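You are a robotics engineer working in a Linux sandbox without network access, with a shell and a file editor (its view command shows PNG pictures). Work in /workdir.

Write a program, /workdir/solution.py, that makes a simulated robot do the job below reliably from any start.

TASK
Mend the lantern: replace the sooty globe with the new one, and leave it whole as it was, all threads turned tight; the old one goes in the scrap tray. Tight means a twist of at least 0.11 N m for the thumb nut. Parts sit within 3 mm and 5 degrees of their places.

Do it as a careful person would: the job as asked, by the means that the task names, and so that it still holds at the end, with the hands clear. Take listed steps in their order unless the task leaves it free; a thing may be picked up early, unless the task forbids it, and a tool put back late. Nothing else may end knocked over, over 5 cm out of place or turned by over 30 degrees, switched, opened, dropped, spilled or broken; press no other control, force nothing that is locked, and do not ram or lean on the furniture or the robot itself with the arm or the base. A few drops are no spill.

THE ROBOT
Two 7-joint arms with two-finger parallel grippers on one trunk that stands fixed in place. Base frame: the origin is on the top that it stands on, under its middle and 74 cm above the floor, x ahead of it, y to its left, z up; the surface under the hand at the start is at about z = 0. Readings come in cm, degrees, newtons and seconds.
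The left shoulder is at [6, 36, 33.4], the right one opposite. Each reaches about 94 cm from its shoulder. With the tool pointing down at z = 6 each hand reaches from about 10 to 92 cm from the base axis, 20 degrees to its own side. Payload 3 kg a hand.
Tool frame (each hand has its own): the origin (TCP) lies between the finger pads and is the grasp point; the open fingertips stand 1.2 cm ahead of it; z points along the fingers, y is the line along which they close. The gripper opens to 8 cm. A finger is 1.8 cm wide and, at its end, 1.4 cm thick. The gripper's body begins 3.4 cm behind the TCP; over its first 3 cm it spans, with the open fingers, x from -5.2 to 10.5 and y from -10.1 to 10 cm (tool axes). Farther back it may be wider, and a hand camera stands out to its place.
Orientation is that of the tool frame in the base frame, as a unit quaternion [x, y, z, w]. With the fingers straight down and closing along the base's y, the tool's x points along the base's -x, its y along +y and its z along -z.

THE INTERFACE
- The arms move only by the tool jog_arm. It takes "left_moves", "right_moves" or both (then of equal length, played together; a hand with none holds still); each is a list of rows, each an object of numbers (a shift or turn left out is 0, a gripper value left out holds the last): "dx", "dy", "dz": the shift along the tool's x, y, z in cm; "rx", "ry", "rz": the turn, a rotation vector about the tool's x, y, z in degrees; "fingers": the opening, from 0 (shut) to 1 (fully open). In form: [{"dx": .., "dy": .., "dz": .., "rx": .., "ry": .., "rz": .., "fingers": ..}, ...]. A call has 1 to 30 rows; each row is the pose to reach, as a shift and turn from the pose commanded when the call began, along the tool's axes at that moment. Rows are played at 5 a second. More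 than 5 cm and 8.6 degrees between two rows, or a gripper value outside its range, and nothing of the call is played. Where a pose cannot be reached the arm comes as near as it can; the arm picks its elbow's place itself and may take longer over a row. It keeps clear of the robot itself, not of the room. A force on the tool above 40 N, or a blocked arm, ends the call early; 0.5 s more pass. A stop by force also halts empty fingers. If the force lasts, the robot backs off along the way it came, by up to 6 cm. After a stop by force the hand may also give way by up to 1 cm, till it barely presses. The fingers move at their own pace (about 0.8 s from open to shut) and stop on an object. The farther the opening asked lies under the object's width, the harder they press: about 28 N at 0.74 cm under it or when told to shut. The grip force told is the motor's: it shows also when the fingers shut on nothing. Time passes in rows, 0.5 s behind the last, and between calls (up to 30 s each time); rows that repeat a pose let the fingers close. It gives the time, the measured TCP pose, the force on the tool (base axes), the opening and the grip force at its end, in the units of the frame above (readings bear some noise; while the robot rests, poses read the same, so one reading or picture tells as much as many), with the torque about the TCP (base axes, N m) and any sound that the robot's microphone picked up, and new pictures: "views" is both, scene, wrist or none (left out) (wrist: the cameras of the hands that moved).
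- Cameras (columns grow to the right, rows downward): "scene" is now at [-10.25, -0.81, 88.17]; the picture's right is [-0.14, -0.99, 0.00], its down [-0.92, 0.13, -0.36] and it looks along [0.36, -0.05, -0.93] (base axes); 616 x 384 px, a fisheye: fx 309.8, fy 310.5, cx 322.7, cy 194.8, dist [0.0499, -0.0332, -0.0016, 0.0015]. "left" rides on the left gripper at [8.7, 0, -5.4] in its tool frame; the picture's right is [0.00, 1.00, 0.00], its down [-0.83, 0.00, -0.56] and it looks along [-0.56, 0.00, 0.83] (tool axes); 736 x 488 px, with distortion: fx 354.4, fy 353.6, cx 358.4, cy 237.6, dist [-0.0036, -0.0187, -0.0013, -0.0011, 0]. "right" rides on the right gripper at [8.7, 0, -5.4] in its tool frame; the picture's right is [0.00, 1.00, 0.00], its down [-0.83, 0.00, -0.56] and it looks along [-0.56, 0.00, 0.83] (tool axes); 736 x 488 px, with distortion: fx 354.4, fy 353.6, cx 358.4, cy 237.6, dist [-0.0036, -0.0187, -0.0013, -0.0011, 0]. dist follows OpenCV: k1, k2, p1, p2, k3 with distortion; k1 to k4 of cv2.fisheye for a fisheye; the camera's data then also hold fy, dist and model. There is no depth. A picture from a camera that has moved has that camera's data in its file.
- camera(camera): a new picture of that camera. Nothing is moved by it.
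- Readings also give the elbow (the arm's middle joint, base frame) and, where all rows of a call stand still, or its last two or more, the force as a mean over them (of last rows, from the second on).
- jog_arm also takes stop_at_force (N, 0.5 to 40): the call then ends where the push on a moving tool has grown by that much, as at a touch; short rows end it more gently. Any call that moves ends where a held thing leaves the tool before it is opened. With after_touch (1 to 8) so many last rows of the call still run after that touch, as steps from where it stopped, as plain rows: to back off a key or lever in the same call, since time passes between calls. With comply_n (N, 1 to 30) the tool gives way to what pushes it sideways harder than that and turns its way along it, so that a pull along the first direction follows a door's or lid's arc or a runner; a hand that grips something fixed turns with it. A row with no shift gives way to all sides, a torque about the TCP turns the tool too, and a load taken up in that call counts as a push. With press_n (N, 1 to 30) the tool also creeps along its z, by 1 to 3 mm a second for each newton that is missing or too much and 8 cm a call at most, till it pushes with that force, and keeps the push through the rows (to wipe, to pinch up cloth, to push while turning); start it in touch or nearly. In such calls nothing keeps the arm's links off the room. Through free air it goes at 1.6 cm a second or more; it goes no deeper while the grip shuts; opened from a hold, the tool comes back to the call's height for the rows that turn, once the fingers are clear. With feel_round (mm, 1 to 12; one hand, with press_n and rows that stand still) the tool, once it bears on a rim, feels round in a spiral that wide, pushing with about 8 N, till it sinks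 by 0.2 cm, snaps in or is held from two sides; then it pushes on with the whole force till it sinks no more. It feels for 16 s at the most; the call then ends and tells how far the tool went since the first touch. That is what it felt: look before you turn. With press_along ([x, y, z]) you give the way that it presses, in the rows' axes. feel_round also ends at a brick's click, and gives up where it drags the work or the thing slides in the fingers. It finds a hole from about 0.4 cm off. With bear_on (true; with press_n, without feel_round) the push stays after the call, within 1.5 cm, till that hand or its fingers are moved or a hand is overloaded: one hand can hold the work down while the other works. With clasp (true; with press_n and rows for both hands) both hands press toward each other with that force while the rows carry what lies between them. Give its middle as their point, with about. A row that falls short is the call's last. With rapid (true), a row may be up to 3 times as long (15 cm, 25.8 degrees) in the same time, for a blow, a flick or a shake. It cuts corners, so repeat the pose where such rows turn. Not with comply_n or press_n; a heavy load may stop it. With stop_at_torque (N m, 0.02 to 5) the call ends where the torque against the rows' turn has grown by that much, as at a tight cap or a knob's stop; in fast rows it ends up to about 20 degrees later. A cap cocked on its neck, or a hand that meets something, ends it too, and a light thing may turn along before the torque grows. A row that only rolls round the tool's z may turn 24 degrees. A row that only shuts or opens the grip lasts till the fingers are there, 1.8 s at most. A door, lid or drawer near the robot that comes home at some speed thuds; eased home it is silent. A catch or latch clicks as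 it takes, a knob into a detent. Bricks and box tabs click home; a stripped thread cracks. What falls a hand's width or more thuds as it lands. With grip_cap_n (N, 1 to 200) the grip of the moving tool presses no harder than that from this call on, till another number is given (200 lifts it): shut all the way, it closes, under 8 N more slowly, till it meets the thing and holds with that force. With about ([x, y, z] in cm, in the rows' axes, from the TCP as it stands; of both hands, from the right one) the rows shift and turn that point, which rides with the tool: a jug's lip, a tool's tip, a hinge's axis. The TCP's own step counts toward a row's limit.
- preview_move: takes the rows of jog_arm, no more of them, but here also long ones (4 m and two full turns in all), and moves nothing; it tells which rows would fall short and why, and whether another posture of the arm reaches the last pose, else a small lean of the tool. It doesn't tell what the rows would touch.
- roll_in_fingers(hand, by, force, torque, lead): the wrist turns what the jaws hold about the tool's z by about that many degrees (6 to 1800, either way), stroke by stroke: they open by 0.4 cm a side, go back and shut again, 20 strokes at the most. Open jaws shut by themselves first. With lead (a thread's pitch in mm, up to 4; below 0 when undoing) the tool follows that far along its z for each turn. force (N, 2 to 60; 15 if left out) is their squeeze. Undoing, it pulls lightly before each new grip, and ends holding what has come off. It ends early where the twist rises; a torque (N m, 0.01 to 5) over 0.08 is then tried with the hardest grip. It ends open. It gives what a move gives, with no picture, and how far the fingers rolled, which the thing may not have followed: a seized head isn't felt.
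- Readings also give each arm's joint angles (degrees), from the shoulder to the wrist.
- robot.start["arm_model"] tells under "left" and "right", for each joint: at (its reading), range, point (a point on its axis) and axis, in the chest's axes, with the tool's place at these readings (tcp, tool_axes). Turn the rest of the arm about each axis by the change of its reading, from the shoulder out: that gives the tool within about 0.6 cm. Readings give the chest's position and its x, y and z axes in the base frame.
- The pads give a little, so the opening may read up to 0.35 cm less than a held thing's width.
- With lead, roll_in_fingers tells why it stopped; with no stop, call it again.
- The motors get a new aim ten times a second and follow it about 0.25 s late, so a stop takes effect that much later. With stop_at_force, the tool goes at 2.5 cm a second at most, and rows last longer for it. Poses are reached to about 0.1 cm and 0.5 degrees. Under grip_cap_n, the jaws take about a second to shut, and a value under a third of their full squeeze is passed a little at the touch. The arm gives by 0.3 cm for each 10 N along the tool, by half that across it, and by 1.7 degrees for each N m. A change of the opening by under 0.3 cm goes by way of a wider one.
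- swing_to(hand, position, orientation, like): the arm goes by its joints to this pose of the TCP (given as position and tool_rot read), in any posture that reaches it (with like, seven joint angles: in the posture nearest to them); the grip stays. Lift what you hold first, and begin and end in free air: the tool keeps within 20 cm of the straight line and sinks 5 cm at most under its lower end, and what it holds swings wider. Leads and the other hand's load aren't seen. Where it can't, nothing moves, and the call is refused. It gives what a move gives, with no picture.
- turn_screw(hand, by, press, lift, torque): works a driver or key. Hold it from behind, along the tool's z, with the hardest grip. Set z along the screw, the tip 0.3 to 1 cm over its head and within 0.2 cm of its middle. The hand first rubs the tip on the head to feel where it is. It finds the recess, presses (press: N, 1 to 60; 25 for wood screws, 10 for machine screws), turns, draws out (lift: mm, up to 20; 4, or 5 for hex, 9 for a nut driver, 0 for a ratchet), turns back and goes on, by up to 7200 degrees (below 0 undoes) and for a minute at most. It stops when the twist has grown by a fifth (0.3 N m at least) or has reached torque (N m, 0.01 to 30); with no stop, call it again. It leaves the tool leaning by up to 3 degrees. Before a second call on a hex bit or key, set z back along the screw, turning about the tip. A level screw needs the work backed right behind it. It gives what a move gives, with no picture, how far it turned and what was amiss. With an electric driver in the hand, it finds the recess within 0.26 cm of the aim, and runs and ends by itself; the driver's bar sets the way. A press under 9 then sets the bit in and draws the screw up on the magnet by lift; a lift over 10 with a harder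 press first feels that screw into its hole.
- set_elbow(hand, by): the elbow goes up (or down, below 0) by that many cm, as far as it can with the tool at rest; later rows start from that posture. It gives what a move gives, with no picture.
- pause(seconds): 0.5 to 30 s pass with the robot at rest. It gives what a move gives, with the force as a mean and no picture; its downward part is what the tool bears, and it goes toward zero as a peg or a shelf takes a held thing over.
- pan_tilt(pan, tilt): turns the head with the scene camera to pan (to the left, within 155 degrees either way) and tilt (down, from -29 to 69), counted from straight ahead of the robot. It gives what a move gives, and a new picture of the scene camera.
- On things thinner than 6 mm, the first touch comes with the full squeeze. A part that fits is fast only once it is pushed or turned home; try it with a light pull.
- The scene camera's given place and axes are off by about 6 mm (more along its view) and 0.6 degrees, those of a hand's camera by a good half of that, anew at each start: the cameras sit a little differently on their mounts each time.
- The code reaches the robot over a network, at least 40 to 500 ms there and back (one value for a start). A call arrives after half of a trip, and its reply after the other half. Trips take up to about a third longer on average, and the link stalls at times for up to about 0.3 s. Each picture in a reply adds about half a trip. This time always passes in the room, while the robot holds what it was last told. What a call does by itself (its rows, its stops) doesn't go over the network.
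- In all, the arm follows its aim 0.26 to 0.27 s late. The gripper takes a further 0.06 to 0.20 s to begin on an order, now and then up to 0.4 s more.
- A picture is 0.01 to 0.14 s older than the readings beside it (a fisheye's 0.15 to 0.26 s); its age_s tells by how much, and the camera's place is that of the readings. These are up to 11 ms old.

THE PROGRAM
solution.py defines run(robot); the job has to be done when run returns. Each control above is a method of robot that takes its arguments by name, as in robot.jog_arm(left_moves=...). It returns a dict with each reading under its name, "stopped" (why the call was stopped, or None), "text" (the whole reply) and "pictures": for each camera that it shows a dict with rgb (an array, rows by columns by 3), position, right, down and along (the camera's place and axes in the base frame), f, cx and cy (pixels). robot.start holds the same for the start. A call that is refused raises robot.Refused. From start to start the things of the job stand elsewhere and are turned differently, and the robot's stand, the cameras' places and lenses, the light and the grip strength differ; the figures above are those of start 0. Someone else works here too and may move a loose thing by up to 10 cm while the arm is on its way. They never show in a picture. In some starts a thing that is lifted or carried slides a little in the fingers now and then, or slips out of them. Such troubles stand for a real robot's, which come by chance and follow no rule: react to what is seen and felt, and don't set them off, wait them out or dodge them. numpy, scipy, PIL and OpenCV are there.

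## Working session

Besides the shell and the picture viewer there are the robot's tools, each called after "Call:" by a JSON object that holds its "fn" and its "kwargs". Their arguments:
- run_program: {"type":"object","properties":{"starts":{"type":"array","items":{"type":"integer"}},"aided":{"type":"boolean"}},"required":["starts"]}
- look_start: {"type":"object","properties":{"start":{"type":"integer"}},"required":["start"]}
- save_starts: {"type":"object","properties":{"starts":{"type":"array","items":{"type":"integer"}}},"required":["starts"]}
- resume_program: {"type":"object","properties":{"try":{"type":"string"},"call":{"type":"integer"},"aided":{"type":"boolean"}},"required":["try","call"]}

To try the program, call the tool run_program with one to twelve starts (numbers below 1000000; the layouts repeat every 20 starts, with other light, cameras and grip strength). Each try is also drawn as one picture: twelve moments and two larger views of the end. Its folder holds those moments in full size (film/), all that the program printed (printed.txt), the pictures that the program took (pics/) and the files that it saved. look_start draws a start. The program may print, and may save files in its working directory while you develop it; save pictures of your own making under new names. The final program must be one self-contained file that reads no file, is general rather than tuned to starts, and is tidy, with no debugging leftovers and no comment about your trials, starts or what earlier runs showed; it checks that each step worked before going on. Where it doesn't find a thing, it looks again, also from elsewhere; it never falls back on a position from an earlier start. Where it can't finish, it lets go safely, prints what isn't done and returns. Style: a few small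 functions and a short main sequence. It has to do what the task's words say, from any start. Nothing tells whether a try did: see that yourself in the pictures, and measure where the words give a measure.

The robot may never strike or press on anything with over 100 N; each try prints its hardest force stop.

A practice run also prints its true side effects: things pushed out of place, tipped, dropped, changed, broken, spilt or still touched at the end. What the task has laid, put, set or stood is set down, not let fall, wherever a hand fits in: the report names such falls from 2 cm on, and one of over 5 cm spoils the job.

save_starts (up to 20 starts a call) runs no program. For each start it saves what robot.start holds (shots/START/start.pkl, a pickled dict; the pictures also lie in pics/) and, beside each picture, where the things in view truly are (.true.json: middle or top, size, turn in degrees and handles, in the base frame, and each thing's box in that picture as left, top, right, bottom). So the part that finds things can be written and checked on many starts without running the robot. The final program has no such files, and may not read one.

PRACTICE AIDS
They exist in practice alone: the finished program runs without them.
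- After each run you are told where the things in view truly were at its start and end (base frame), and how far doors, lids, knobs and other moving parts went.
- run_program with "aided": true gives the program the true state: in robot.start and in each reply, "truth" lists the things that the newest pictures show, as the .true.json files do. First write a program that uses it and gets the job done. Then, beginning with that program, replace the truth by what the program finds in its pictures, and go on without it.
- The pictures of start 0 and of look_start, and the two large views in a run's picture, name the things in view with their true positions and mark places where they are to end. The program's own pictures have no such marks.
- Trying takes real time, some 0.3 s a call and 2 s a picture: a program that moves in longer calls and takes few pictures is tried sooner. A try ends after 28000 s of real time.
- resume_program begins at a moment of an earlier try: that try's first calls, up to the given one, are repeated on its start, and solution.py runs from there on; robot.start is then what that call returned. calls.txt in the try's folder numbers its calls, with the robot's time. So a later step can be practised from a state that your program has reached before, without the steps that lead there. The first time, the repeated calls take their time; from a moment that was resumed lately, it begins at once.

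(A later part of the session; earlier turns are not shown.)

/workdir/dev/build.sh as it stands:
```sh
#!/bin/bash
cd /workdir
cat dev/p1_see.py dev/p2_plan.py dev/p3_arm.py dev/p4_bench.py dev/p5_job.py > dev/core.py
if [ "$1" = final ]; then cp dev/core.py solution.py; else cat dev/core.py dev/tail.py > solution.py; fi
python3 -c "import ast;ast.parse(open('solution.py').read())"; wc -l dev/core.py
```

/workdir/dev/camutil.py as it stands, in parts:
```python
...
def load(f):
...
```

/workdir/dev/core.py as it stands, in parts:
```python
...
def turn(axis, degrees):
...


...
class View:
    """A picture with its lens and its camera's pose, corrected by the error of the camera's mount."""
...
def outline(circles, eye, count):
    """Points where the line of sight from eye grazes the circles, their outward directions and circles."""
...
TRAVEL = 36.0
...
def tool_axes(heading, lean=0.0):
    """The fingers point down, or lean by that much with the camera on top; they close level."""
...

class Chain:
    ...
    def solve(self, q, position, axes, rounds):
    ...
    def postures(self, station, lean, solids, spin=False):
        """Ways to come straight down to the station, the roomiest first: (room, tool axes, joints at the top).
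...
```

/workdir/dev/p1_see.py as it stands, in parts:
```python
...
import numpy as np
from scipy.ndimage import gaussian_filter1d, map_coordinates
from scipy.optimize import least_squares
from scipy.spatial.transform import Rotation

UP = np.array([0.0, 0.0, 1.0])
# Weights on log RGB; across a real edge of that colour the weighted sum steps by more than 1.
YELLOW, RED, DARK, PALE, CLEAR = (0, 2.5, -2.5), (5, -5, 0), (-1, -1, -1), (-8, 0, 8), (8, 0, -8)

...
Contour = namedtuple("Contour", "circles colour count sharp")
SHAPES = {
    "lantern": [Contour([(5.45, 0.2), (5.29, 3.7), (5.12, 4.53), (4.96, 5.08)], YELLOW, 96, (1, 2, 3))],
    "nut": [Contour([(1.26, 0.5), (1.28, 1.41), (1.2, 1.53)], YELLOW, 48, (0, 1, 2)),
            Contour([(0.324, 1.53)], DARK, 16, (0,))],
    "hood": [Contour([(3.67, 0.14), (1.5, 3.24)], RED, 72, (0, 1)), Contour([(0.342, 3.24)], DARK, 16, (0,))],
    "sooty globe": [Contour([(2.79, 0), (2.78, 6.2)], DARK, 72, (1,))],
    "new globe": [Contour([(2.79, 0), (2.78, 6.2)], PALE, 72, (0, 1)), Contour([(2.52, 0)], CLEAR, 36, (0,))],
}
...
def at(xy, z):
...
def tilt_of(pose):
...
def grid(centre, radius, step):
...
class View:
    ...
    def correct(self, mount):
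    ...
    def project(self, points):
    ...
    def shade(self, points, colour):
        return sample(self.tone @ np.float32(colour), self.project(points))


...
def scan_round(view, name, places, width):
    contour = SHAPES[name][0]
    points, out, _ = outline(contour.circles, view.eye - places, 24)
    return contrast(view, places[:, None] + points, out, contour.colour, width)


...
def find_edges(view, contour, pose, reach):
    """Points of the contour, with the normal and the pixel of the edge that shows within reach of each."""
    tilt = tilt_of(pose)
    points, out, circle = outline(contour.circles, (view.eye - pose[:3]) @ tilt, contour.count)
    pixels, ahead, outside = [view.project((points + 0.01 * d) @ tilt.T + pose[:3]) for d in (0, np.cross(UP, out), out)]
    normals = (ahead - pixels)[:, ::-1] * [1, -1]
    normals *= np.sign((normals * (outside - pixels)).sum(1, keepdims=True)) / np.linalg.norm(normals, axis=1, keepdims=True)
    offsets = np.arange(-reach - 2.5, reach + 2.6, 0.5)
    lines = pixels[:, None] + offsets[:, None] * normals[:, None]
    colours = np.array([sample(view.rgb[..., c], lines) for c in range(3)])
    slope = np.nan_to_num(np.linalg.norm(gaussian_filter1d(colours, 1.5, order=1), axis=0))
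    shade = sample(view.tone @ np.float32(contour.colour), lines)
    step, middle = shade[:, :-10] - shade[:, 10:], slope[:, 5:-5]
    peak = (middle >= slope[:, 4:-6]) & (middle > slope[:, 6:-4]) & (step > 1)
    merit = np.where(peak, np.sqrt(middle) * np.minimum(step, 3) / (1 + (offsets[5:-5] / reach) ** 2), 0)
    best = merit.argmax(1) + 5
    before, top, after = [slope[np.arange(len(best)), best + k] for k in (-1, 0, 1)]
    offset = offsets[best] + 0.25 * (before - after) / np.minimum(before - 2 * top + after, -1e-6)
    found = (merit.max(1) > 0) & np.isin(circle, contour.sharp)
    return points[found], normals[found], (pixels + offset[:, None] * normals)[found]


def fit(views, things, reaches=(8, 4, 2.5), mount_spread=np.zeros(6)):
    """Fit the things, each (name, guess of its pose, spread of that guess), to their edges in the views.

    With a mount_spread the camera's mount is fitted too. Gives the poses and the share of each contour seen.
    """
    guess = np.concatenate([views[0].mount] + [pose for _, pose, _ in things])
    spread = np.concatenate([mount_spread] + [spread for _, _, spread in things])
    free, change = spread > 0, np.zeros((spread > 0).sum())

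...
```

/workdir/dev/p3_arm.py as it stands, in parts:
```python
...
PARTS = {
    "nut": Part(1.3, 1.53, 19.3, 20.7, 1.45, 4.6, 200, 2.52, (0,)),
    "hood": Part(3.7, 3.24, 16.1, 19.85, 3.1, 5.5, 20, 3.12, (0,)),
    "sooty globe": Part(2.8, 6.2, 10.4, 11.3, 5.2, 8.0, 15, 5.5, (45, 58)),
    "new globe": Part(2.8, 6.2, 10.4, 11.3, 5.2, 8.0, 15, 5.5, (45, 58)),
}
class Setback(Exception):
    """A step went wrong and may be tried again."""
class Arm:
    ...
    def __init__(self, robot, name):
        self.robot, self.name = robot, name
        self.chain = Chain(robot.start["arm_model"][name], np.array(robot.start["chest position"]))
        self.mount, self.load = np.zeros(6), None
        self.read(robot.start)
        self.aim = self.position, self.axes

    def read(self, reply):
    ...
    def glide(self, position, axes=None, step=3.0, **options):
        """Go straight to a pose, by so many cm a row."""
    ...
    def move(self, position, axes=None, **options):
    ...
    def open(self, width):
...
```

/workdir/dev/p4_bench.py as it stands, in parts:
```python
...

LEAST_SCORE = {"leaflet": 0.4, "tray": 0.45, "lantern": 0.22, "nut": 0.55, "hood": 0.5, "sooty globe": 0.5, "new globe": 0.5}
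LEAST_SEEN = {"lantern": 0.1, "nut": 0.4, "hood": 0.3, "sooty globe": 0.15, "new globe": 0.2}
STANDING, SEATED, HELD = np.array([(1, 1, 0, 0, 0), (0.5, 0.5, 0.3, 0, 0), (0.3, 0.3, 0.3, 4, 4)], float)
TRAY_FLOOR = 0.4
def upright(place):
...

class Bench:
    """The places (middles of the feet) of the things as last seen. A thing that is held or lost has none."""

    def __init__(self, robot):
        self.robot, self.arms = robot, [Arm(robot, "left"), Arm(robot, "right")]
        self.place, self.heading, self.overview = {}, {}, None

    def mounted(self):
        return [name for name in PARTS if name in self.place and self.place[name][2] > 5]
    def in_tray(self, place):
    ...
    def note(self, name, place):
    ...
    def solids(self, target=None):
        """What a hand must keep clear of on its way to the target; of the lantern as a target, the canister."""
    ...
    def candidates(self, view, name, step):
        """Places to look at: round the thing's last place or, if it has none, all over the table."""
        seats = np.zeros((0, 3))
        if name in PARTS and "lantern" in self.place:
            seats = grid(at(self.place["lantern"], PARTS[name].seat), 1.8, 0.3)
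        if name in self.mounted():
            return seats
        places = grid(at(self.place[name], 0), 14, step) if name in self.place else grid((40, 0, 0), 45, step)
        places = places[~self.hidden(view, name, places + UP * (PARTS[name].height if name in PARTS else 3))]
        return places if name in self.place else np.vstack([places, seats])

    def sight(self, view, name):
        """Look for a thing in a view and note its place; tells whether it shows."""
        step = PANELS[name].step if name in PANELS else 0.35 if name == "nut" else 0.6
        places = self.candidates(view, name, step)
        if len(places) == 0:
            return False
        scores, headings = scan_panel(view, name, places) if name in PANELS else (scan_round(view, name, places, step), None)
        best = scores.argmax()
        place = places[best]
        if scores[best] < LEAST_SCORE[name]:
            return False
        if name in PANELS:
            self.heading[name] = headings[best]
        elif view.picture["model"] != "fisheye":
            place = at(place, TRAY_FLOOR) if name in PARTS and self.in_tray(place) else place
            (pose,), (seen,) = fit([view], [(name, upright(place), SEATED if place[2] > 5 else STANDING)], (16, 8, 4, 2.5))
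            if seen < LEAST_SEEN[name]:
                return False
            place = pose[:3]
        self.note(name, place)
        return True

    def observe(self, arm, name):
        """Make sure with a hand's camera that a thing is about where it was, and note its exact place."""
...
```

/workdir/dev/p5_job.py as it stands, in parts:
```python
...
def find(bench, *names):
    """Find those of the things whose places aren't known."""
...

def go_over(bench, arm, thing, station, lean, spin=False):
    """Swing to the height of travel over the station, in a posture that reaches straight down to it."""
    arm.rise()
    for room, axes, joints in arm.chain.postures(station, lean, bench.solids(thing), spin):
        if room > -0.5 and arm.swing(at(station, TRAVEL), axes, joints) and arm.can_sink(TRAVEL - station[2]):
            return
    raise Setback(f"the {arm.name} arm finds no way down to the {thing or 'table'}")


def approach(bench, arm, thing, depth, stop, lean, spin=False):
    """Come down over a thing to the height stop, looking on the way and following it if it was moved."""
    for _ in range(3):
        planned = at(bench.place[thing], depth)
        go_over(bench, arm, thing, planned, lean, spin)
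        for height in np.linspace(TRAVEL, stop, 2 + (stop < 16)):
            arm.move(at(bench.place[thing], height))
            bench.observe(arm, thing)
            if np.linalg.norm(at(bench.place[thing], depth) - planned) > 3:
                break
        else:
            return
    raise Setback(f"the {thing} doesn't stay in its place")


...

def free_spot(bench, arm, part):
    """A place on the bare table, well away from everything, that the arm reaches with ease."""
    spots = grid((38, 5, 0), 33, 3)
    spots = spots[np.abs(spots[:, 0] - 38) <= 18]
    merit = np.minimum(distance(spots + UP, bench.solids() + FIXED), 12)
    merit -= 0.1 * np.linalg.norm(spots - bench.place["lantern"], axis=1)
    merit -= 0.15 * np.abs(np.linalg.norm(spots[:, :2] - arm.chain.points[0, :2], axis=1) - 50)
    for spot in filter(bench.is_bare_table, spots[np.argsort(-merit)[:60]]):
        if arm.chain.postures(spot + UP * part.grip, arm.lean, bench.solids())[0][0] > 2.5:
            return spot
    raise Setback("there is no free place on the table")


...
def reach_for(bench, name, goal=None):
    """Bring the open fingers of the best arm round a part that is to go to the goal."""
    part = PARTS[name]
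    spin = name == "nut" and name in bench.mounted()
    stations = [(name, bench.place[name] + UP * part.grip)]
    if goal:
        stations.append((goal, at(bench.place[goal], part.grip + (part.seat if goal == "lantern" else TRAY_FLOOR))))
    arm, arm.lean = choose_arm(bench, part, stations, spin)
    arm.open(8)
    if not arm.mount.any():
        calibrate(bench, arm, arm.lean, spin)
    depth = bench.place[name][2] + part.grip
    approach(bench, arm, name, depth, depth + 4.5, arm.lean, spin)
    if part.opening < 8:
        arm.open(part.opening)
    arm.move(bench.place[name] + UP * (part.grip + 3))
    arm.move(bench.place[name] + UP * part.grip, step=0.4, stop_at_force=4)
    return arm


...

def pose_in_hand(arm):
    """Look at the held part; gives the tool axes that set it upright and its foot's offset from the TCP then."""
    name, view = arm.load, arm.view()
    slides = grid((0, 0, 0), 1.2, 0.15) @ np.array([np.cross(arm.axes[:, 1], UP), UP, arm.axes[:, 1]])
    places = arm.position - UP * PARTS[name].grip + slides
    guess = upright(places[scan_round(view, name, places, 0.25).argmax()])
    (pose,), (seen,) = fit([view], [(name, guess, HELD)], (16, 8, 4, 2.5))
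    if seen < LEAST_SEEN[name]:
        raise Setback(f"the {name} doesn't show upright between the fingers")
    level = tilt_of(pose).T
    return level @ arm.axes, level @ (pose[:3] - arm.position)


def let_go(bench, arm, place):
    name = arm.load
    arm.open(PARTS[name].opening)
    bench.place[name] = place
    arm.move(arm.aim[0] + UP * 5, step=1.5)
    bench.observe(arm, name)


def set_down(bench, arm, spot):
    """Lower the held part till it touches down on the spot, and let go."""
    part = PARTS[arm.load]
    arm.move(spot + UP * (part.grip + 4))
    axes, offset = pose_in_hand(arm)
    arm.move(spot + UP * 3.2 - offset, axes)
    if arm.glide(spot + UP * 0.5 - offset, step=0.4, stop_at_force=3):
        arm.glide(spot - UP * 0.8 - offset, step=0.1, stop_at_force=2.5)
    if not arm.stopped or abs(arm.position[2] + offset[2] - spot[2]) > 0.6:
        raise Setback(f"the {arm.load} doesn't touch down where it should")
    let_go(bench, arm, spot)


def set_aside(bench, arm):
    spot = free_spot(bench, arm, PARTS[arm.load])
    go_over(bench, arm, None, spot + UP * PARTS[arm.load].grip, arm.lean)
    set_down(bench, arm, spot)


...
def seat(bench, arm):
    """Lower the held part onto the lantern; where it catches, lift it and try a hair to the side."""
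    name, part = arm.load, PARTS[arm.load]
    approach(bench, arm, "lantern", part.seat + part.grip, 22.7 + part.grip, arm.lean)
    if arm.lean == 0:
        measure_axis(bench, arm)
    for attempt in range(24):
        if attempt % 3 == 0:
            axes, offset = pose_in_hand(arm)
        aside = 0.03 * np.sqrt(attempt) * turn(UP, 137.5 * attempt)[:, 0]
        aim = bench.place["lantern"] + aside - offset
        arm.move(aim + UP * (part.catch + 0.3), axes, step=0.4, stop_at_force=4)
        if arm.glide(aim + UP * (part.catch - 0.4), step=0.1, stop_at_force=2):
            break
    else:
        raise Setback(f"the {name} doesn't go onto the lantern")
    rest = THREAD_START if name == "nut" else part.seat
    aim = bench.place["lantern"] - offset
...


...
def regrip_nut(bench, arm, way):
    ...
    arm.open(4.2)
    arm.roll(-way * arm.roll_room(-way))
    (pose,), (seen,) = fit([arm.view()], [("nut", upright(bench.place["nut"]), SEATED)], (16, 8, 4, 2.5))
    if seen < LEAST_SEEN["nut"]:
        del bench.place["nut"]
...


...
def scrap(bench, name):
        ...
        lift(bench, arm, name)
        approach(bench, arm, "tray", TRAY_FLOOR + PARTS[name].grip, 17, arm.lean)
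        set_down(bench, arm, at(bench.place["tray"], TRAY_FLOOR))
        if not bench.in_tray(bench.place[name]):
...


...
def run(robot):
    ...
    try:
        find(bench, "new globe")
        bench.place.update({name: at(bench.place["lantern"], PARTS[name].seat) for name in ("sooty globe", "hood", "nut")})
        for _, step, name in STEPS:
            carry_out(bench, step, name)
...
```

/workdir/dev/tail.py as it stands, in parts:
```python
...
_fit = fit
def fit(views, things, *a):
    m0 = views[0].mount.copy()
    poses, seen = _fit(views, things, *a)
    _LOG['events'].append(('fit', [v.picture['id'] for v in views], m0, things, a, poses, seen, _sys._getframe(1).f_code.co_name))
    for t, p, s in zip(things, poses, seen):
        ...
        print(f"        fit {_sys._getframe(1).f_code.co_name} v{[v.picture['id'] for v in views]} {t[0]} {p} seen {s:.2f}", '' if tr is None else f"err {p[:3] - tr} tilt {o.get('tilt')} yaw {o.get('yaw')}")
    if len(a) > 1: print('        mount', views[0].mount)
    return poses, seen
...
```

```bash
cd /workdir; python3 - <<'E'
import re
s=open('dev/p1_see.py').read()
s=s.replace("from scipy.optimize import least_squares\n","").replace("from scipy.ndimage","from scipy.linalg import block_diag\nfrom scipy.ndimage")
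s=s.replace('''YELLOW, RED, DARK, PALE, CLEAR = (0, 2.5, -2.5), (5, -5, 0), (-1, -1, -1), (-8, 0, 8), (8, 0, -8)''','''YELLOW, RED, DARK, PALE = np.float32([(0, 2.5, -2.5), (5, -5, 0), (-1, -1, -1), (-8, 0, 8)])''')
s=s.replace("CLEAR, 36","-PALE, 36").replace("np.float32(colour)","colour").replace("np.float32(contour.colour)","contour.colour")
s=s.replace('''DARK, 72, (1,))],''','''DARK, 72, (1,)), Contour([(2.52, 0)], -DARK, 36, (0,))],''')
s=s[:s.index('def fit(')]+'''def fit(views, things, reaches=(6, 4, 2.5), mount_spread=0.0):
    """Fit things, each (name, guess of its pose, matrix whose columns are that guess's spreads), to their edges.

    With a mount_spread the camera's mount is fitted too. Gives the poses and the share of each outline seen.
    """
    guess = np.concatenate([views[0].mount] + [pose for _, pose, _ in things])
    spread = block_diag(mount_spread * np.eye(6), *[spread for _, _, spread in things])
    spread = spread[:, spread.any(0)]
    change, unit = np.zeros(spread.shape[1]), np.eye(spread.shape[1])

    def apply(change):
        state = guess + spread @ change
        for view in views:
            view.correct(state[:6])
        return state[6:].reshape(-1, 5)

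    def misses(change):
        poses = apply(change)
        return np.concatenate([((view.project(points @ tilt_of(poses[k]).T + poses[k, :3]) - pixels) * normals).sum(1)
                               for view, k, (points, normals, pixels) in edges])

    for reach in reaches:
        poses = apply(change)
        edges = [(view, k, find_edges(view, contour, poses[k], reach))
                 for view in views for k, thing in enumerate(things) for contour in SHAPES[thing[0]]]
        miss = misses(change)
        jacobian = np.array([(misses(change + 1e-3 * column) - miss) / 1e-3 for column in unit])
        for scale in np.geomspace(reach / 2, reach / 5, 6):
            weighted = jacobian / (scale**2 + miss**2) * scale
            change = change - np.linalg.solve(weighted @ jacobian.T + unit, weighted @ miss + change)
            miss = misses(change)
    owners = np.concatenate([np.full(len(found[0]), k) for _, k, found in edges])
    counts = [len(views) * sum(contour.count for contour in SHAPES[name]) for name, _, _ in things]
    return apply(change), np.bincount(owners[np.abs(miss) < 1], minlength=len(things)) / counts
'''
open('dev/p1_see.py','w').write(s)

s=open('dev/p4_bench.py').read()
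s=s.replace('STANDING, SEATED, HELD = np.array([(1, 1, 0, 0, 0), (0.5, 0.5, 0.3, 0, 0), (0.3, 0.3, 0.3, 4, 4)], float)','STANDING, SEATED = np.diag([1.0, 1.0, 0, 0, 0]), np.diag([0.5, 0.5, 0.3, 0, 0])')
s=s.replace('"tray": 0.45','"tray": 0.3')
s=s.replace('''        if name in PARTS and "lantern" in self.place:''','''        if name in PARTS and "lantern" in self.place and view.mount.any():''')
s=s.replace('''        elif view.picture["model"] != "fisheye":
            place = at(place, TRAY_FLOOR) if name in PARTS and self.in_tray(place) else place
            (pose,), (seen,) = fit([view], [(name, upright(place), SEATED if place[2] > 5 else STANDING)], (16, 8, 4, 2.5))
''','''        elif view.mount.any():
            place = at(place, TRAY_FLOOR) if name in PARTS and self.in_tray(place) else place
            pose, seen = pinpoint(view, name, grid(place, 1.5, 0.1), SEATED if place[2] > 5 else STANDING)
''')
s=s.replace('''class Bench:''','''def pinpoint(view, name, places, spread):
    """The exact pose of a round thing that is at one of the close-set places, and the share of it that is seen."""
    guess = upright(places[scan_round(view, name, places, 0.2).argmax()])
    poses, seen = fit([view], [(name, guess, spread)])
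    return poses[0], seen[0]


class Bench:''')
open('dev/p4_bench.py','w').write(s)

s=open('dev/p5_job.py').read()
a=s.index('def pose_in_hand'); b=s.index('def let_go')
s=s[:a]+'''def pose_in_hand(arm):
    """Look at the held part; gives the tool axes that set it upright and its foot's offset from the TCP then."""
    name, across = arm.load, arm.axes[:, 1]
    ahead, grip = np.cross(across, UP), PARTS[name].grip
    places = arm.position - UP * grip + grid((0, 0, 0), 1.2, 0.1) @ np.array([ahead, UP, across])
    slides = [upright(0.3 * ahead), upright(0.3 * UP), upright(0.1 * across)]
    pivots = [np.r_[np.radians(k) * grip * np.cross(UP, axis), k * axis[:2]] for k, axis in ((5, across), (0.3, ahead))]
    pose, seen = pinpoint(arm.view(), name, places, np.array(slides + pivots).T)
    if seen < LEAST_SEEN[name]:
        raise Setback(f"the {name} doesn't show upright between the fingers")
    level = tilt_of(pose).T
    return level @ arm.axes, level @ (pose[:3] - arm.position)


'''+s[b:]
open('dev/p5_job.py','w').write(s)
E
dev/build.sh; time python3 dev/t_sight9.py | grep -v '^[789] \|^1[0-6] ' | sed 's/| sooty globe NO[^|]*//'
```

```text
896 dev/core.py
0 survey                 | lantern 0.47  e[ 3.    0.6  -0.05] | new globe 0.80  e[1.2 0.6 0. ] | hood NO 0.00  e[0. 0. 0.] | nut NO 0.00  e[0. 0. 0.] | tray 1.00  e[1. 0. 0.]
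1 calib top              | lantern 0.47 [0.23] e[ 0.    0.02 -0.05] | hood 0.74 [0.59] e[-0.01 -0.   -0.  ] | nut 0.89 [0.64] e[-0.03 -0.12 -0.29] 
2 calib 0                | lantern 0.51 [0.27] e[ 0.01  0.01 -0.05] | hood 0.66 [0.51] e[0.   0.03 0.01] | nut 0.86 [0.66] e[0.   0.04 0.  ] 
3 calib roll             | lantern 0.55 [0.26] e[ 0.03  0.01 -0.05] | hood 0.82 [0.66] e[ 0.    0.01 -0.  ] | nut 0.99 [0.84] e[ 0.01  0.01 -0.04] 
4 calib roll             | lantern 0.50 [0.27] e[ 0.    0.02 -0.05] | hood 0.84 [0.68] e[0.02 0.   0.01] | nut 0.96 [0.84] e[ 0.03 -0.01 -0.01] 
5 nut on                 | lantern 0.51 [0.27] e[ 0.01  0.02 -0.05] | hood NO 0.44 [0.17] e[0. 0. 0.] | nut 0.93 [0.86] e[ 0.    0.03 -0.02] 
6 stroke                 | lantern 0.52 [0.29] e[ 0.01  0.02 -0.05] | hood 0.70 [0.5] e[0.   0.01 0.02] | nut 0.89 [0.92] e[ 0.    0.01 -0.02] 
17 stroke                 | lantern 0.52 [0.28] e[-0.03  0.02 -0.05] | hood 0.71 [0.52] e[ 0.01 -0.02  0.03] | nut 0.70 [0.91] e[-0.01  0.04  0.05] 
18 thumb nut lifted       | lantern 0.53 [0.27] e[-0.    0.02 -0.05] | hood 0.93 [0.74] e[-0.   -0.01  0.02] | HELD nut 0.90 [0.89] e[-0.04  0.06  0.03] tilt [ 0.09 -0.09 -0.  ] | sooty globe 0.42 [0.19] e[-0.18 -0.81  0.86]
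19 thumb nut held         | HELD nut 0.94 [0.84] e[-0.06 -0.01 -0.01] tilt [0.09 0.14 0.  ]
20 thumb nut set          | nut 0.99 [0.98] e[-0.02  0.06 -0.05]
21 hood above 12          | lantern 0.49 [0.26] e[-0.05  0.03 -0.05] | hood 0.63 [0.57] e[-0.03  0.01  0.01] 
22 hood above 4.5         | lantern 0.51 [0.27] e[-0.03  0.01 -0.05] | hood NO 0.43 [0.17] e[0. 0. 0.] 
23 hood around            | lantern 0.51 [0.28] e[-0.04  0.03 -0.05] | hood 0.83 [0.62] e[-0.01  0.03 -0.01] 
24 hood lifted            | lantern 0.51 [0.28] e[ 0.01  0.02 -0.05] | HELD hood 0.77 [0.76] e[-0.03  0.01  0.03] tilt [-0.29  0.04 -0.  ] 
25 hood held              | HELD hood 0.91 [0.98] e[-0.07  0.03  0.01] tilt [-0.21  0.17  0.  ]
26 hood set               | hood 1.00 [1.] e[0.   0.05 0.  ]
27 sooty globe above 12   | lantern 0.52 [0.65] e[-0.01 -0.   -0.05] | sooty globe 1.00 [0.52] e[-0.05  0.01  0.01]
28 sooty globe above 4.5  | lantern 0.49 [0.51] e[-0.01  0.01 -0.05] | sooty globe 0.97 [0.49] e[-0.03 -0.03 -0.09]
29 sooty globe around     | lantern 0.44 [0.45] e[ 0.02 -0.01 -0.05] | sooty globe 0.62 [0.27] e[-0.01 -0.03 -0.05]
30 sooty globe lifted     | lantern 0.54 [0.64] e[-0.01 -0.   -0.05] | HELD sooty globe 0.60 [0.24] e[-0.03  0.01 -0.6 ] tilt [1.82 1.3  0.  ]
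31 tray high              | tray 0.41  e[8. 0. 0.]
32 sooty globe held       | HELD sooty globe 0.54 [0.4] e[-0.27  0.06 -0.75] tilt [ 0.24 -0.74 -0.  ] | tray 0.62  e[0. 0. 0.]
33 sooty globe set        | sooty globe 0.61 [0.17] e[0.16 0.02 0.  ] | tray 0.75  e[0. 0. 0.]
34 new globe above 12     | new globe 0.98 [0.86] e[0.02 0.06 0.  ]
35 new globe above 4.5    | new globe 1.00 [0.81] e[0.04 0.05 0.  ]
36 new globe around       | new globe 0.67 [0.43] e[0.03 0.03 0.  ]
37 new globe lifted       | HELD new globe 0.50 [0.5] e[ 0.02  0.04 -0.06] tilt [-0.34 -0.13  0.  ]
38 new globe over high    | lantern 0.59 [0.82] e[-0.01 -0.03 -0.05] | HELD new globe 0.53 [0.55] e[-0.1   0.02 -0.02] tilt [ 0.12 -0.13  0.  ]
39 new globe over         | lantern 0.54 [0.6] e[-0.    0.01 -0.05] | HELD new globe 0.53 [0.53] e[-0.05  0.05  0.03] tilt [ 0.14 -0.12 -0.  ]
40 new globe near         | lantern 0.42 [0.43] e[ 0.01  0.   -0.05] | HELD new globe 0.53 [0.27] e[-0.07 -0.03 -0.04] tilt [ 1.48  0.84 -0.  ]
41 new globe seated       | lantern 0.45 [0.45] e[ 0.01  0.01 -0.05] | HELD new globe 0.55 [0.3] e[-0.01 -0.04 -0.02] tilt [ 1.22  0.73 -0.  ]
42 globe in               | lantern 0.50 [0.51] e[-0.   -0.   -0.05] | new globe 0.98 [0.62] e[-0.01 -0.04  0.01]
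43 hood above 12          | hood 1.00 [1.] e[-0.01  0.05  0.  ]
44 hood above 4.5         | hood 1.00 [1.] e[-0.01  0.05  0.  ]
45 hood around            | hood 0.95 [0.99] e[-0.    0.06  0.  ]
46 hood lifted            | HELD hood 0.90 [0.97] e[-0.03  0.    0.01] tilt [-0.33 -0.03  0.  ]
47 hood over high         | lantern 0.51 [0.28] e[-0.    0.02 -0.05] | new globe 0.78 [0.2] e[0.1  0.56 0.59] | HELD hood 0.69 [0.74] e[-0.03  0.02 -0.06] tilt [-0.26  0.21  0.  ]
48 hood over              | lantern 0.51 [0.28] e[ 0.   -0.01 -0.05] | new globe NO 0.63 [0.18] e[0. 0. 0.] | HELD hood 0.72 [0.76] e[-0.04  0.02 -0.03] tilt [-0.33  0.2  -0.  ]
49 hood seated            | lantern 0.50 [0.28] e[ 0.01  0.03 -0.05] | new globe NO 0.49 [0.18] e[0. 0. 0.] | HELD hood 0.75 [0.76] e[-0.06  0.04  0.05] tilt [-0.93  0.39 -0.  ]
50 hood on                | lantern 0.51 [0.27] e[ 0.01 -0.   -0.05] | new globe NO 0.54 [0.17] e[0. 0. 0.] | hood 0.58 [0.53] e[-0.01 -0.02  0.01]
51 thumb nut above 12     | nut 0.89 [0.97] e[ 0.01  0.06 -0.05]
52 thumb nut above 4.5    | nut 0.99 [0.98] e[-0.    0.03 -0.05]
53 thumb nut around       | nut 0.90 [0.97] e[-0.01  0.06 -0.05]
54 thumb nut lifted       | HELD nut 0.93 [0.84] e[-0.06  0.05 -0.05] tilt [0.14 0.12 0.  ]
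55 thumb nut over high    | lantern 0.50 [0.27] e[ 0.    0.01 -0.05] | new globe NO 0.48 [0.19] e[0. 0. 0.] | hood 0.57 [0.51] e[-0.02 -0.01  0.03]
real	0m19.169s
user	0m16.957s
sys	0m1.573s
```

```bash
cd /workdir; cat > dev/ovl.py <<'E'
import sys; sys.path.insert(0,'/workdir/dev')
from core import *
import core
def overlay(view,name,pose,size=600,reach=2.5,label='',true=None):
    P=np.vstack([outline(c.circles,(view.eye-pose[:3])@tilt_of(pose),c.count)[0]@tilt_of(pose).T+pose[:3] for c in SHAPES[name]])
    px=view.project(P); c=(px.min(0)+px.max(0))/2; h=max(25,(px.max(0)-px.min(0)).max()*0.7); s=size/2/h
    M=np.array([[s,0,size/2-s*c[0]],[0,s,size/2-s*c[1]]])
    im=cv2.warpAffine(np.clip(view.rgb*1.3,0,255).astype(np.uint8),M,(size,size),flags=cv2.INTER_CUBIC)
    T=lambda p:(p*s+M[:,2])
    for p in T(px): cv2.circle(im,tuple(np.round(p).astype(int)),1,(0,255,255),-1)
    for con in SHAPES[name]:
        for p in T(find_edges(view,con,pose,reach)[2]): cv2.circle(im,tuple(np.round(p).astype(int)),3,(0,255,0),1)
    cv2.putText(im,label,(4,16),0,0.55,(255,255,0),1,cv2.LINE_AA)
    return im
def save(ims,cols,f='/tmp/m1.png'):
    ims=ims+[np.zeros_like(ims[0])]*(-len(ims)%cols)
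    cv2.imwrite(f,np.vstack([np.hstack(ims[i:i+cols]) for i in range(0,len(ims),cols)])[...,::-1])
E
cat > /tmp/t.py <<'E'
import sys; sys.path.insert(0,'/workdir/dev')
from ovl import *
import pickle
np.set_printoptions(suppress=True, precision=2, linewidth=200)
S=pickle.load(open('runs/009_start0/shots.pkl','rb'))
M=np.array([0.561,-0.188,0.579,-0.26,-0.3,-0.185])
def view(s,m=M):
    p=dict(s['pic']); p['rgb']=cv2.imdecode(p['rgb'],1); return View(p,m)
ims=[]
for i,n,pl in ((22,'hood',(24.9,4.7,16.1)),(5,'hood',(25,5,16.1)),(1,'nut',(25,5,19.3)),(30,'sooty globe',(24.8,4.7,22.3)),(32,'sooty globe',(26.4,-11.7,5.4)),(33,'sooty globe',(26.4,-11.7,0.4))):
    v=view(S[i]); G=grid(pl,1.5,0.1); sc=scan_round(v,n,G,0.2); print(G[sc.argmax()],sc.max(),sc[len(G)//2])
    p,seen=pinpoint(v,n,G,SEATED); ims.append(overlay(v,n,p,label=f'{i} {p} {seen:.2f}'))
save(ims,3)
E
python3 /tmp/t.py
```

```text
[25.1  4.6 16.1] 0.59252745 0.53450197
[25.2  5.  16.1] 0.56727976 0.51803833
[25.   4.9 19.3] 0.89273137 0.8653677
[24.8  4.8 22.3] 0.52758944 0.43466833
[ 26.3 -11.8   5.4] 0.40408537 0.22304171
[ 26.7 -11.6   0.4] 0.610958 0.33715916
```

View /tmp/m1.png

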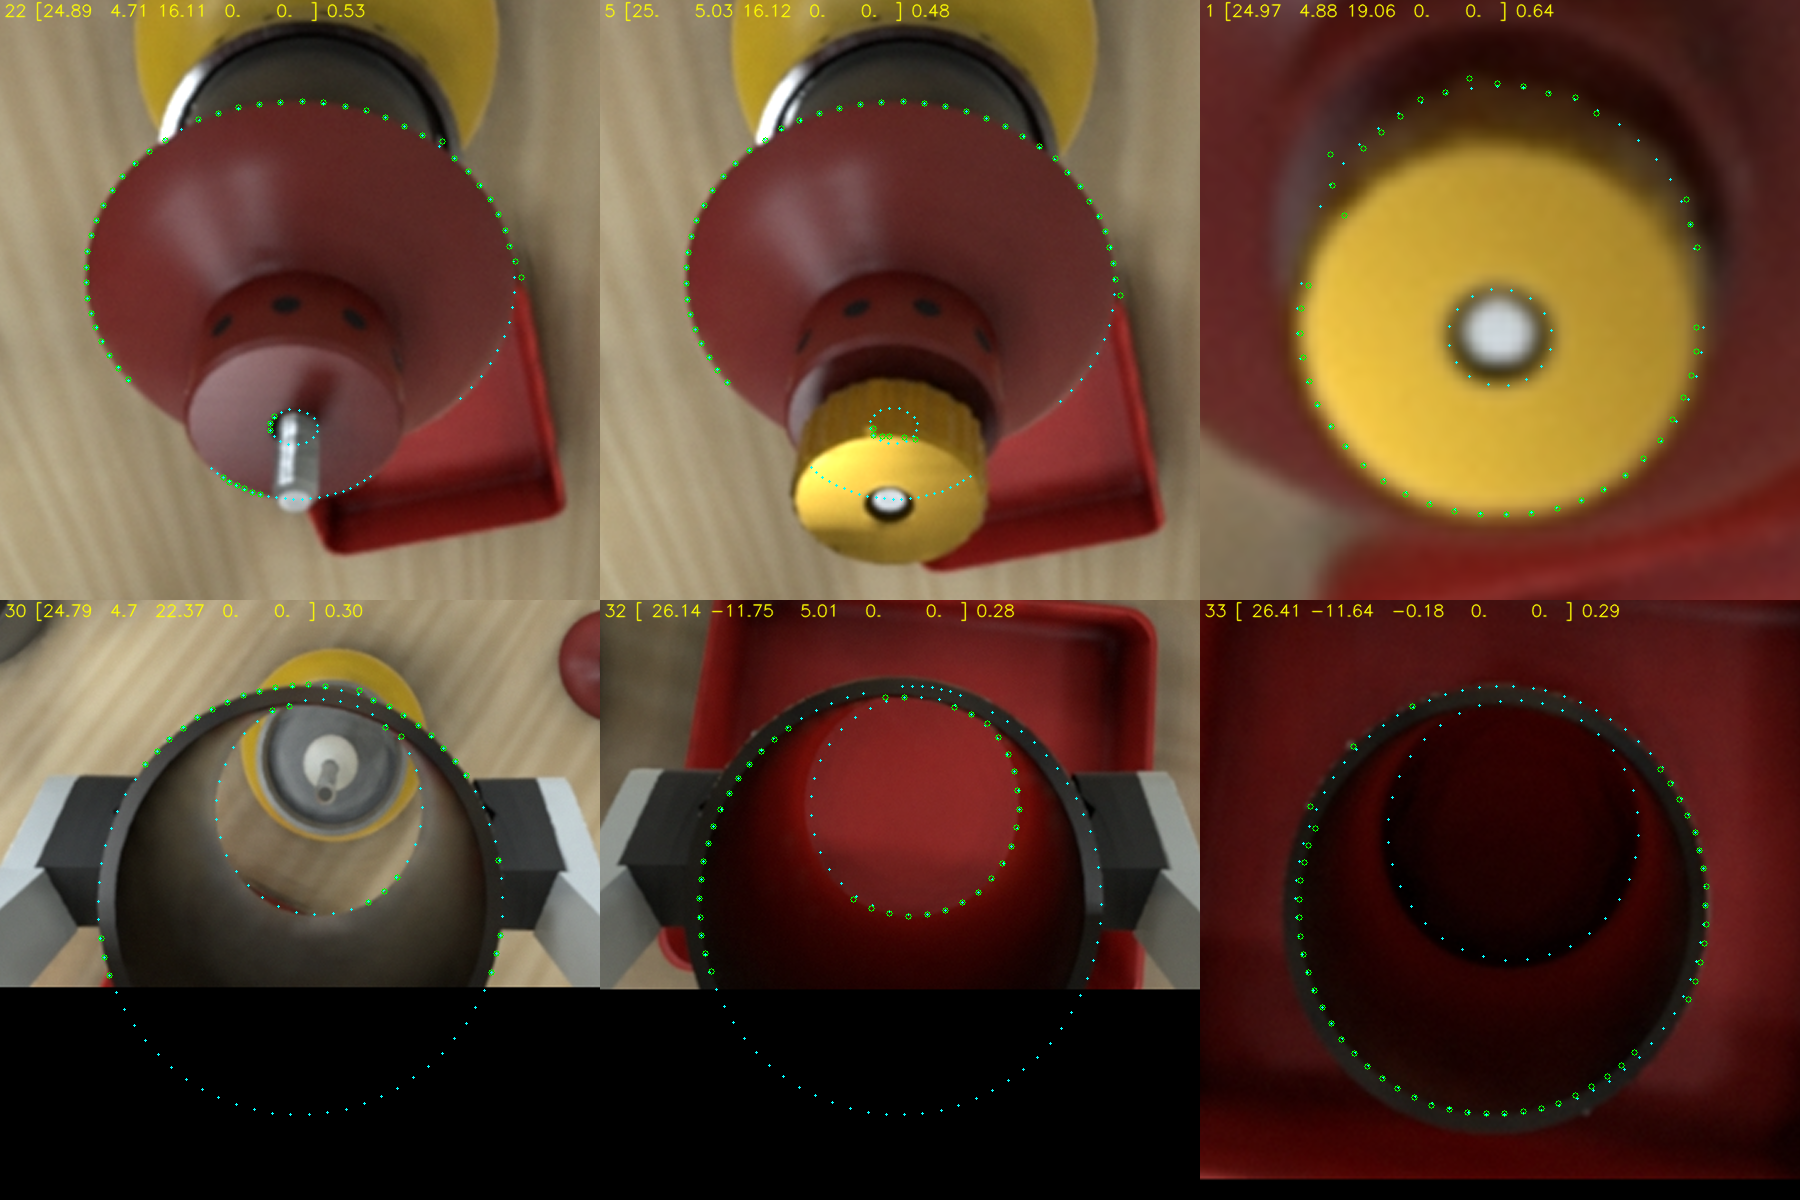

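```bash
cd /workdir; python3 - <<'E'
s=open('dev/p1_see.py').read()
s=s.replace('''DARK, 72, (1,)), Contour([(2.52, 0)], -DARK, 36, (0,))],''','''DARK + PALE / 2, 72, (1,))],''')
open('dev/p1_see.py','w').write(s)

s=open('dev/p4_bench.py').read()
s=s.replace('''        seats = np.zeros((0, 3))
        if name in PARTS and "lantern" in self.place and view.mount.any():
            seats = grid(at(self.place["lantern"], PARTS[name].seat), 1.8, 0.3)
''','''        seats = np.zeros((0, 3))
        if name in PARTS and "lantern" in self.place and view.mount.any():
            seats = at(self.place["lantern"], PARTS[name].seat) + np.outer(np.arange(7 if name == "nut" else 1), 0.1 * UP)
''')
s=s.replace('''            place = at(place, TRAY_FLOOR) if name in PARTS and self.in_tray(place) else place
            pose, seen = pinpoint(view, name, grid(place, 1.5, 0.1), SEATED if place[2] > 5 else STANDING)
''','''            if place[2] > 5:
                pose, seen = pinpoint(view, name, grid(place, 0.1, 0.1), SEATED)
            else:
                floor = TRAY_FLOOR if name in PARTS and self.in_tray(place) else 0
                pose, seen = pinpoint(view, name, grid(at(place, floor), 1.2, 0.1), STANDING)
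''')
s=s.replace('"hood": 0.5, "sooty globe": 0.5','"hood": 0.35, "sooty globe": 0.5').replace('"tray": 0.3','"tray": 0.45').replace('"sooty globe": 0.15, "new globe": 0.2}','"sooty globe": 0.22, "new globe": 0.3}')
open('dev/p4_bench.py','w').write(s)

s=open('dev/p5_job.py').read()
a=s.index('def approach'); b=s.index('def free_spot')
s=s[:a]+'''def approach(bench, arm, thing, depth, heights, spin=False, back=0.0):
    """Come down over a thing, looking from each height (and so far back), and follow it if it was moved."""
    for _ in range(3):
        planned = at(bench.place[thing], depth)
        go_over(bench, arm, thing, planned, spin)
        for height in heights:
            arm.glide(at(bench.place[thing], height) - back * np.cross(UP, arm.aim[1][:, 1]) * -1)
            bench.observe(arm, thing)
            if np.linalg.norm(at(bench.place[thing], depth) - planned) > 3:
                break
        else:
            return
    raise Setback(f"the {thing} doesn't stay in its place")


def calibrate(bench, arm, spin):
    """Find how the hand's camera sits on its mount, from views of the lantern at several heights and headings."""
    approach(bench, arm, "lantern", 20, [TRAVEL], spin)
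    on_top = bench.mounted()
    names = ["lantern"] + [name for name in on_top if "hood" not in on_top or "globe" not in name]
    poses = [upright(bench.place[name]) for name in names]
    views, axes, mount = [], arm.aim[1], arm.mount
    for heading, height in ((0, TRAVEL), (-35, 29), (35, 27), (0, 24)):
        arm.glide(at(poses[0], height), turn(UP, heading) @ axes)
        views.append(arm.view())
        things = [(name, pose, SEATED if name == "nut" else STANDING) for name, pose in zip(names, poses)]
        poses, seen = fit(views, things, (24, 12, 6, 3), mount_spread=0.4)
    if any(share < LEAST_SEEN[name] for name, share in zip(names, seen)):
        raise Setback("the views of the lantern don't agree")
    arm.mount = views[0].mount
    bench.note("lantern", poses[0, :3])


'''+s[b:]
s=s.replace('def go_over(bench, arm, thing, station, lean, spin=False)','def go_over(bench, arm, thing, station, spin=False)').replace('arm.chain.postures(station, lean, bench.solids(thing), spin):\n        if room > -0.5','arm.chain.postures(station, arm.lean, bench.solids(thing), spin):\n        if room > -0.5')
s=s.replace('calibrate(bench, arm, arm.lean, spin)','calibrate(bench, arm, spin)')
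s=s.replace('approach(bench, arm, name, depth, depth + 4.5, arm.lean, spin)','approach(bench, arm, name, depth, np.linspace(TRAVEL, depth + 4.5, 2 if depth > 10 else 3), spin)')
s=s.replace('PARTS[arm.load].grip, arm.lean)','PARTS[arm.load].grip)')
s=s.replace('approach(bench, arm, "lantern", part.seat + part.grip, 22.7 + part.grip, arm.lean)','approach(bench, arm, "lantern", part.seat + part.grip, [TRAVEL, 22.7 + part.grip])')
s=s.replace('''approach(bench, arm, "tray", TRAY_FLOOR + PARTS[name].grip, 17, arm.lean)
''','''approach(bench, arm, "tray", TRAY_FLOOR + PARTS[name].grip, [TRAVEL], back=10)
        arm.move(at(bench.place["tray"], TRAVEL))
''')
s=s.replace('''arm.glide(at(bench.place[thing], height) - back * np.cross(UP, arm.aim[1][:, 1]) * -1)''','''arm.glide(at(bench.place[thing], height) + back * np.cross(arm.aim[1][:, 1], UP))''')
s=s.replace('''    pose, seen = pinpoint(arm.view(), name, places, np.array(slides + pivots).T)''','''    pose, seen = pinpoint(arm.view(), name, places, np.array(slides + pivots * (len(SHAPES[name]) > 1)).T)''')
s=s.replace("abs(arm.position[2] + offset[2] - spot[2]) > 0.6","abs(arm.position[2] + offset[2] - spot[2]) > 1.2")
s=s.replace('''        find(bench, "new globe")
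        bench.place.update({name: at(bench.place["lantern"], PARTS[name].seat) for name in ("sooty globe", "hood", "nut")})
''','''        find(bench)
        bench.place.update({name: at(bench.place["lantern"], PARTS[name].seat) for name in ("sooty globe", "hood", "nut")})
        find(bench, "new globe")
''')
s=s.replace('''    (pose,), (seen,) = fit([arm.view()], [("nut", upright(bench.place["nut"]), SEATED)], (16, 8, 4, 2.5))
''','''    pose, seen = pinpoint(arm.view(), "nut", grid(bench.place["nut"], 0.6, 0.1), SEATED)
''')
open('dev/p5_job.py','w').write(s)
s=open('dev/p3_arm.py').read()
s=s.replace("self.mount, self.load = np.zeros(6), None","self.mount, self.load, self.lean = np.zeros(6), None, 0")
open('dev/p3_arm.py','w').write(s)
s=open('dev/tail.py').read()
s=s.replace("def fit(views, things, *a):","def fit(views, things, *a, **kw):").replace("_fit(views, things, *a)","_fit(views, things, *a, **kw)").replace("things, a, poses","things, (a, kw), poses").replace("if len(a) > 1: print","if kw: print")
s=s.replace("_sys._getframe(1).f_code.co_name","_sys._getframe(2).f_code.co_name")
open('dev/tail.py','w').write(s)
E
dev/build.sh; python3 - <<'E'
import sys; sys.path.insert(0,'/workdir/dev')
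from core import *
print('lean45 heading0: z axis',tool_axes(0,45)[:,2].round(2),' cross(y,UP)',np.cross(tool_axes(0,45)[:,1],UP).round(2))
E
python3 dev/t_sight9.py | grep  '^[015] \|^2[12789] \|^3[0123] ' 
cat > /tmp/t.py <<'E'
import sys; sys.path.insert(0,'/workdir/dev')
from core import *
import pickle,time
np.set_printoptions(suppress=True, precision=2, linewidth=200)
S=pickle.load(open('runs/009_start0/shots.pkl','rb'))
M=np.array([0.561,-0.188,0.579,-0.26,-0.3,-0.185])
rng=np.random.default_rng(0)
for trial in range(10):
    m=rng.normal(0,0.45,6); views=[]
    names=['lantern','hood','nut'] if trial<7 else ['lantern']
    for i in (1,2,3,4,5):
        p=dict(S[i]['pic']); p['rgb']=cv2.imdecode(p['rgb'],1); v=View(p,M)
        A=v.axes@turn(m[3:],1.0).T; p['position']=v.eye-A@m[:3]; p['right'],p['down'],p['along']=A.T
        v=View(p)
        if i==1:
            G=grid((25,5,0),10,0.6); xy=G[scan_round(v,'lantern',G,0.6).argmax()]
            poses=[upright(at(xy,z)) for z in (0,16.1,19.3)]
        if i==2: continue
        views.append(v); t0=time.time()
        poses,seen=fit(views,[(n,p,SEATED if n=='nut' else STANDING) for n,p in zip(names,poses)],(24,12,6,3),mount_spread=0.4)
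    print(m,'err',views[0].mount-m,seen,poses[:,:3].ravel(),'%.1f'%(time.time()-t0))
E
python3 /tmp/t.py
```

```text
902 dev/core.py
lean45 heading0: z axis [-0.71  0.   -0.71]  cross(y,UP) [1. 0. 0.]
0 survey                 | lantern 0.47  e[ 3.    0.6  -0.05] | new globe 0.80  e[1.2 0.6 0. ] | hood NO 0.00  e[0. 0. 0.] | nut NO 0.00  e[0. 0. 0.] | sooty globe NO 0.00  e[0. 0. 0.] | tray 1.00  e[1. 0. 0.]
1 calib top              | lantern 0.47 [0.23] e[ 0.    0.02 -0.05] | hood 0.74 [0.59] e[-0.01 -0.   -0.  ] | nut 0.89 [0.64] e[-0.03 -0.12 -0.29] | sooty globe NO 0.33  e[0. 0. 0.]
5 nut on                 | lantern 0.51 [0.27] e[ 0.01  0.02 -0.05] | hood 0.56 [0.48] e[0.   0.03 0.02] | nut 0.93 [0.86] e[ 0.    0.03 -0.02] | sooty globe NO 0.45 [0.01] e[0. 0. 0.]
21 hood above 12          | lantern 0.49 [0.26] e[-0.05  0.03 -0.05] | hood 0.60 [0.57] e[-0.03  0.01  0.01] | sooty globe NO 0.30 [0.] e[0. 0. 0.]
22 hood above 4.5         | lantern 0.51 [0.27] e[-0.03  0.01 -0.05] | hood 0.59 [0.53] e[-0.01  0.01  0.01] | sooty globe NO 0.41 [0.] e[0. 0. 0.]
27 sooty globe above 12   | lantern 0.52 [0.65] e[-0.01 -0.   -0.05] | sooty globe 1.00 [0.76] e[-0.04 -0.01 -0.07]
28 sooty globe above 4.5  | lantern 0.49 [0.51] e[-0.01  0.01 -0.05] | sooty globe 0.98 [0.82] e[-0.03 -0.03 -0.09]
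29 sooty globe around     | lantern 0.44 [0.45] e[ 0.02 -0.01 -0.05] | sooty globe 0.62 [0.47] e[-0.01 -0.03 -0.05]
30 sooty globe lifted     | lantern 0.54 [0.64] e[-0.01 -0.   -0.05] | HELD sooty globe 0.55 [0.26] e[-0.02  0.03 -0.51] tilt [0. 0. 0.]
31 tray high              | sooty globe NO 0.45  e[0. 0. 0.] | tray NO 0.41  e[0. 0. 0.]
32 sooty globe held       | HELD sooty globe 0.48 [0.39] e[-0.02  0.05 -0.01] tilt [0. 0. 0.] | tray 0.62  e[0. 0. 0.]
33 sooty globe set        | sooty globe 1.00 [0.76] e[-0.1  0.   0. ] | tray 0.75  e[0. 0. 0.]
[ 0.06 -0.06  0.29  0.05 -0.24  0.16] err [-0.06  0.03  0.01  0.1   0.21 -0.27] [0.26 0.6  0.78] [25.01  5.02  0.   25.    5.01 16.1  25.    5.01 19.32] 0.7
[ 0.59  0.43 -0.32 -0.57 -0.28  0.02] err [-0.05  0.03  0.01  0.1   0.2  -0.26] [0.26 0.6  0.78] [25.01  5.02  0.   25.    5.01 16.1  25.    5.01 19.32] 0.7
[-1.05 -0.1  -0.56 -0.33 -0.24 -0.14] err [ 0.    0.03  0.02  0.1  -0.01  0.06] [0.26 0.61 0.79] [25.01  5.02  0.   25.    5.01 16.1  25.    5.01 19.32] 0.6
[ 0.19  0.47 -0.06  0.61 -0.3   0.16] err [-0.06  0.03  0.01  0.1   0.24 -0.32] [0.26 0.6  0.78] [25.01  5.02  0.   25.    5.01 16.1  25.    5.01 19.32] 0.8
[ 0.41  0.04 -0.33 -0.41 -0.21  0.1 ] err [-0.05  0.03  0.01  0.1   0.2  -0.25] [0.26 0.6  0.78] [25.01  5.02  0.   25.    5.01 16.1  25.    5.01 19.32] 0.7
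[-0.45 -0.09 -0.07  0.24  0.1   0.16] err [-0.02  0.03  0.01  0.1   0.07 -0.06] [0.26 0.6  0.79] [25.01  5.02  0.   25.    5.01 16.1  25.    5.01 19.32] 0.7
[-0.29 -0.06  0.35  0.67 -0.57  0.68] err [-0.14  0.02  0.01  0.09  0.52 -0.72] [0.26 0.6  0.79] [25.01  5.02  0.   25.    5.01 16.1  25.    5.01 19.32] 0.7
[ 0.61  0.35  0.12 -0.14  0.66  0.88] err [-0.91 -1.24 -0.91  0.87 -0.65 -0.83] [0.09] [23.11  3.57  0.  ] 0.2
[ 0.81  0.59  0.16 -0.54 -0.    0.3 ] err [-1.23 -1.11 -0.86  1.09 -0.15 -0.32] [0.1] [23.13  3.59  0.  ] 0.2
[-0.58  0.18  0.19  0.31 -0.53 -0.3 ] err [-1.19 -1.3  -0.98  0.72 -0.36  0.05] [0.09] [23.08  3.59  0.  ] 0.2
```

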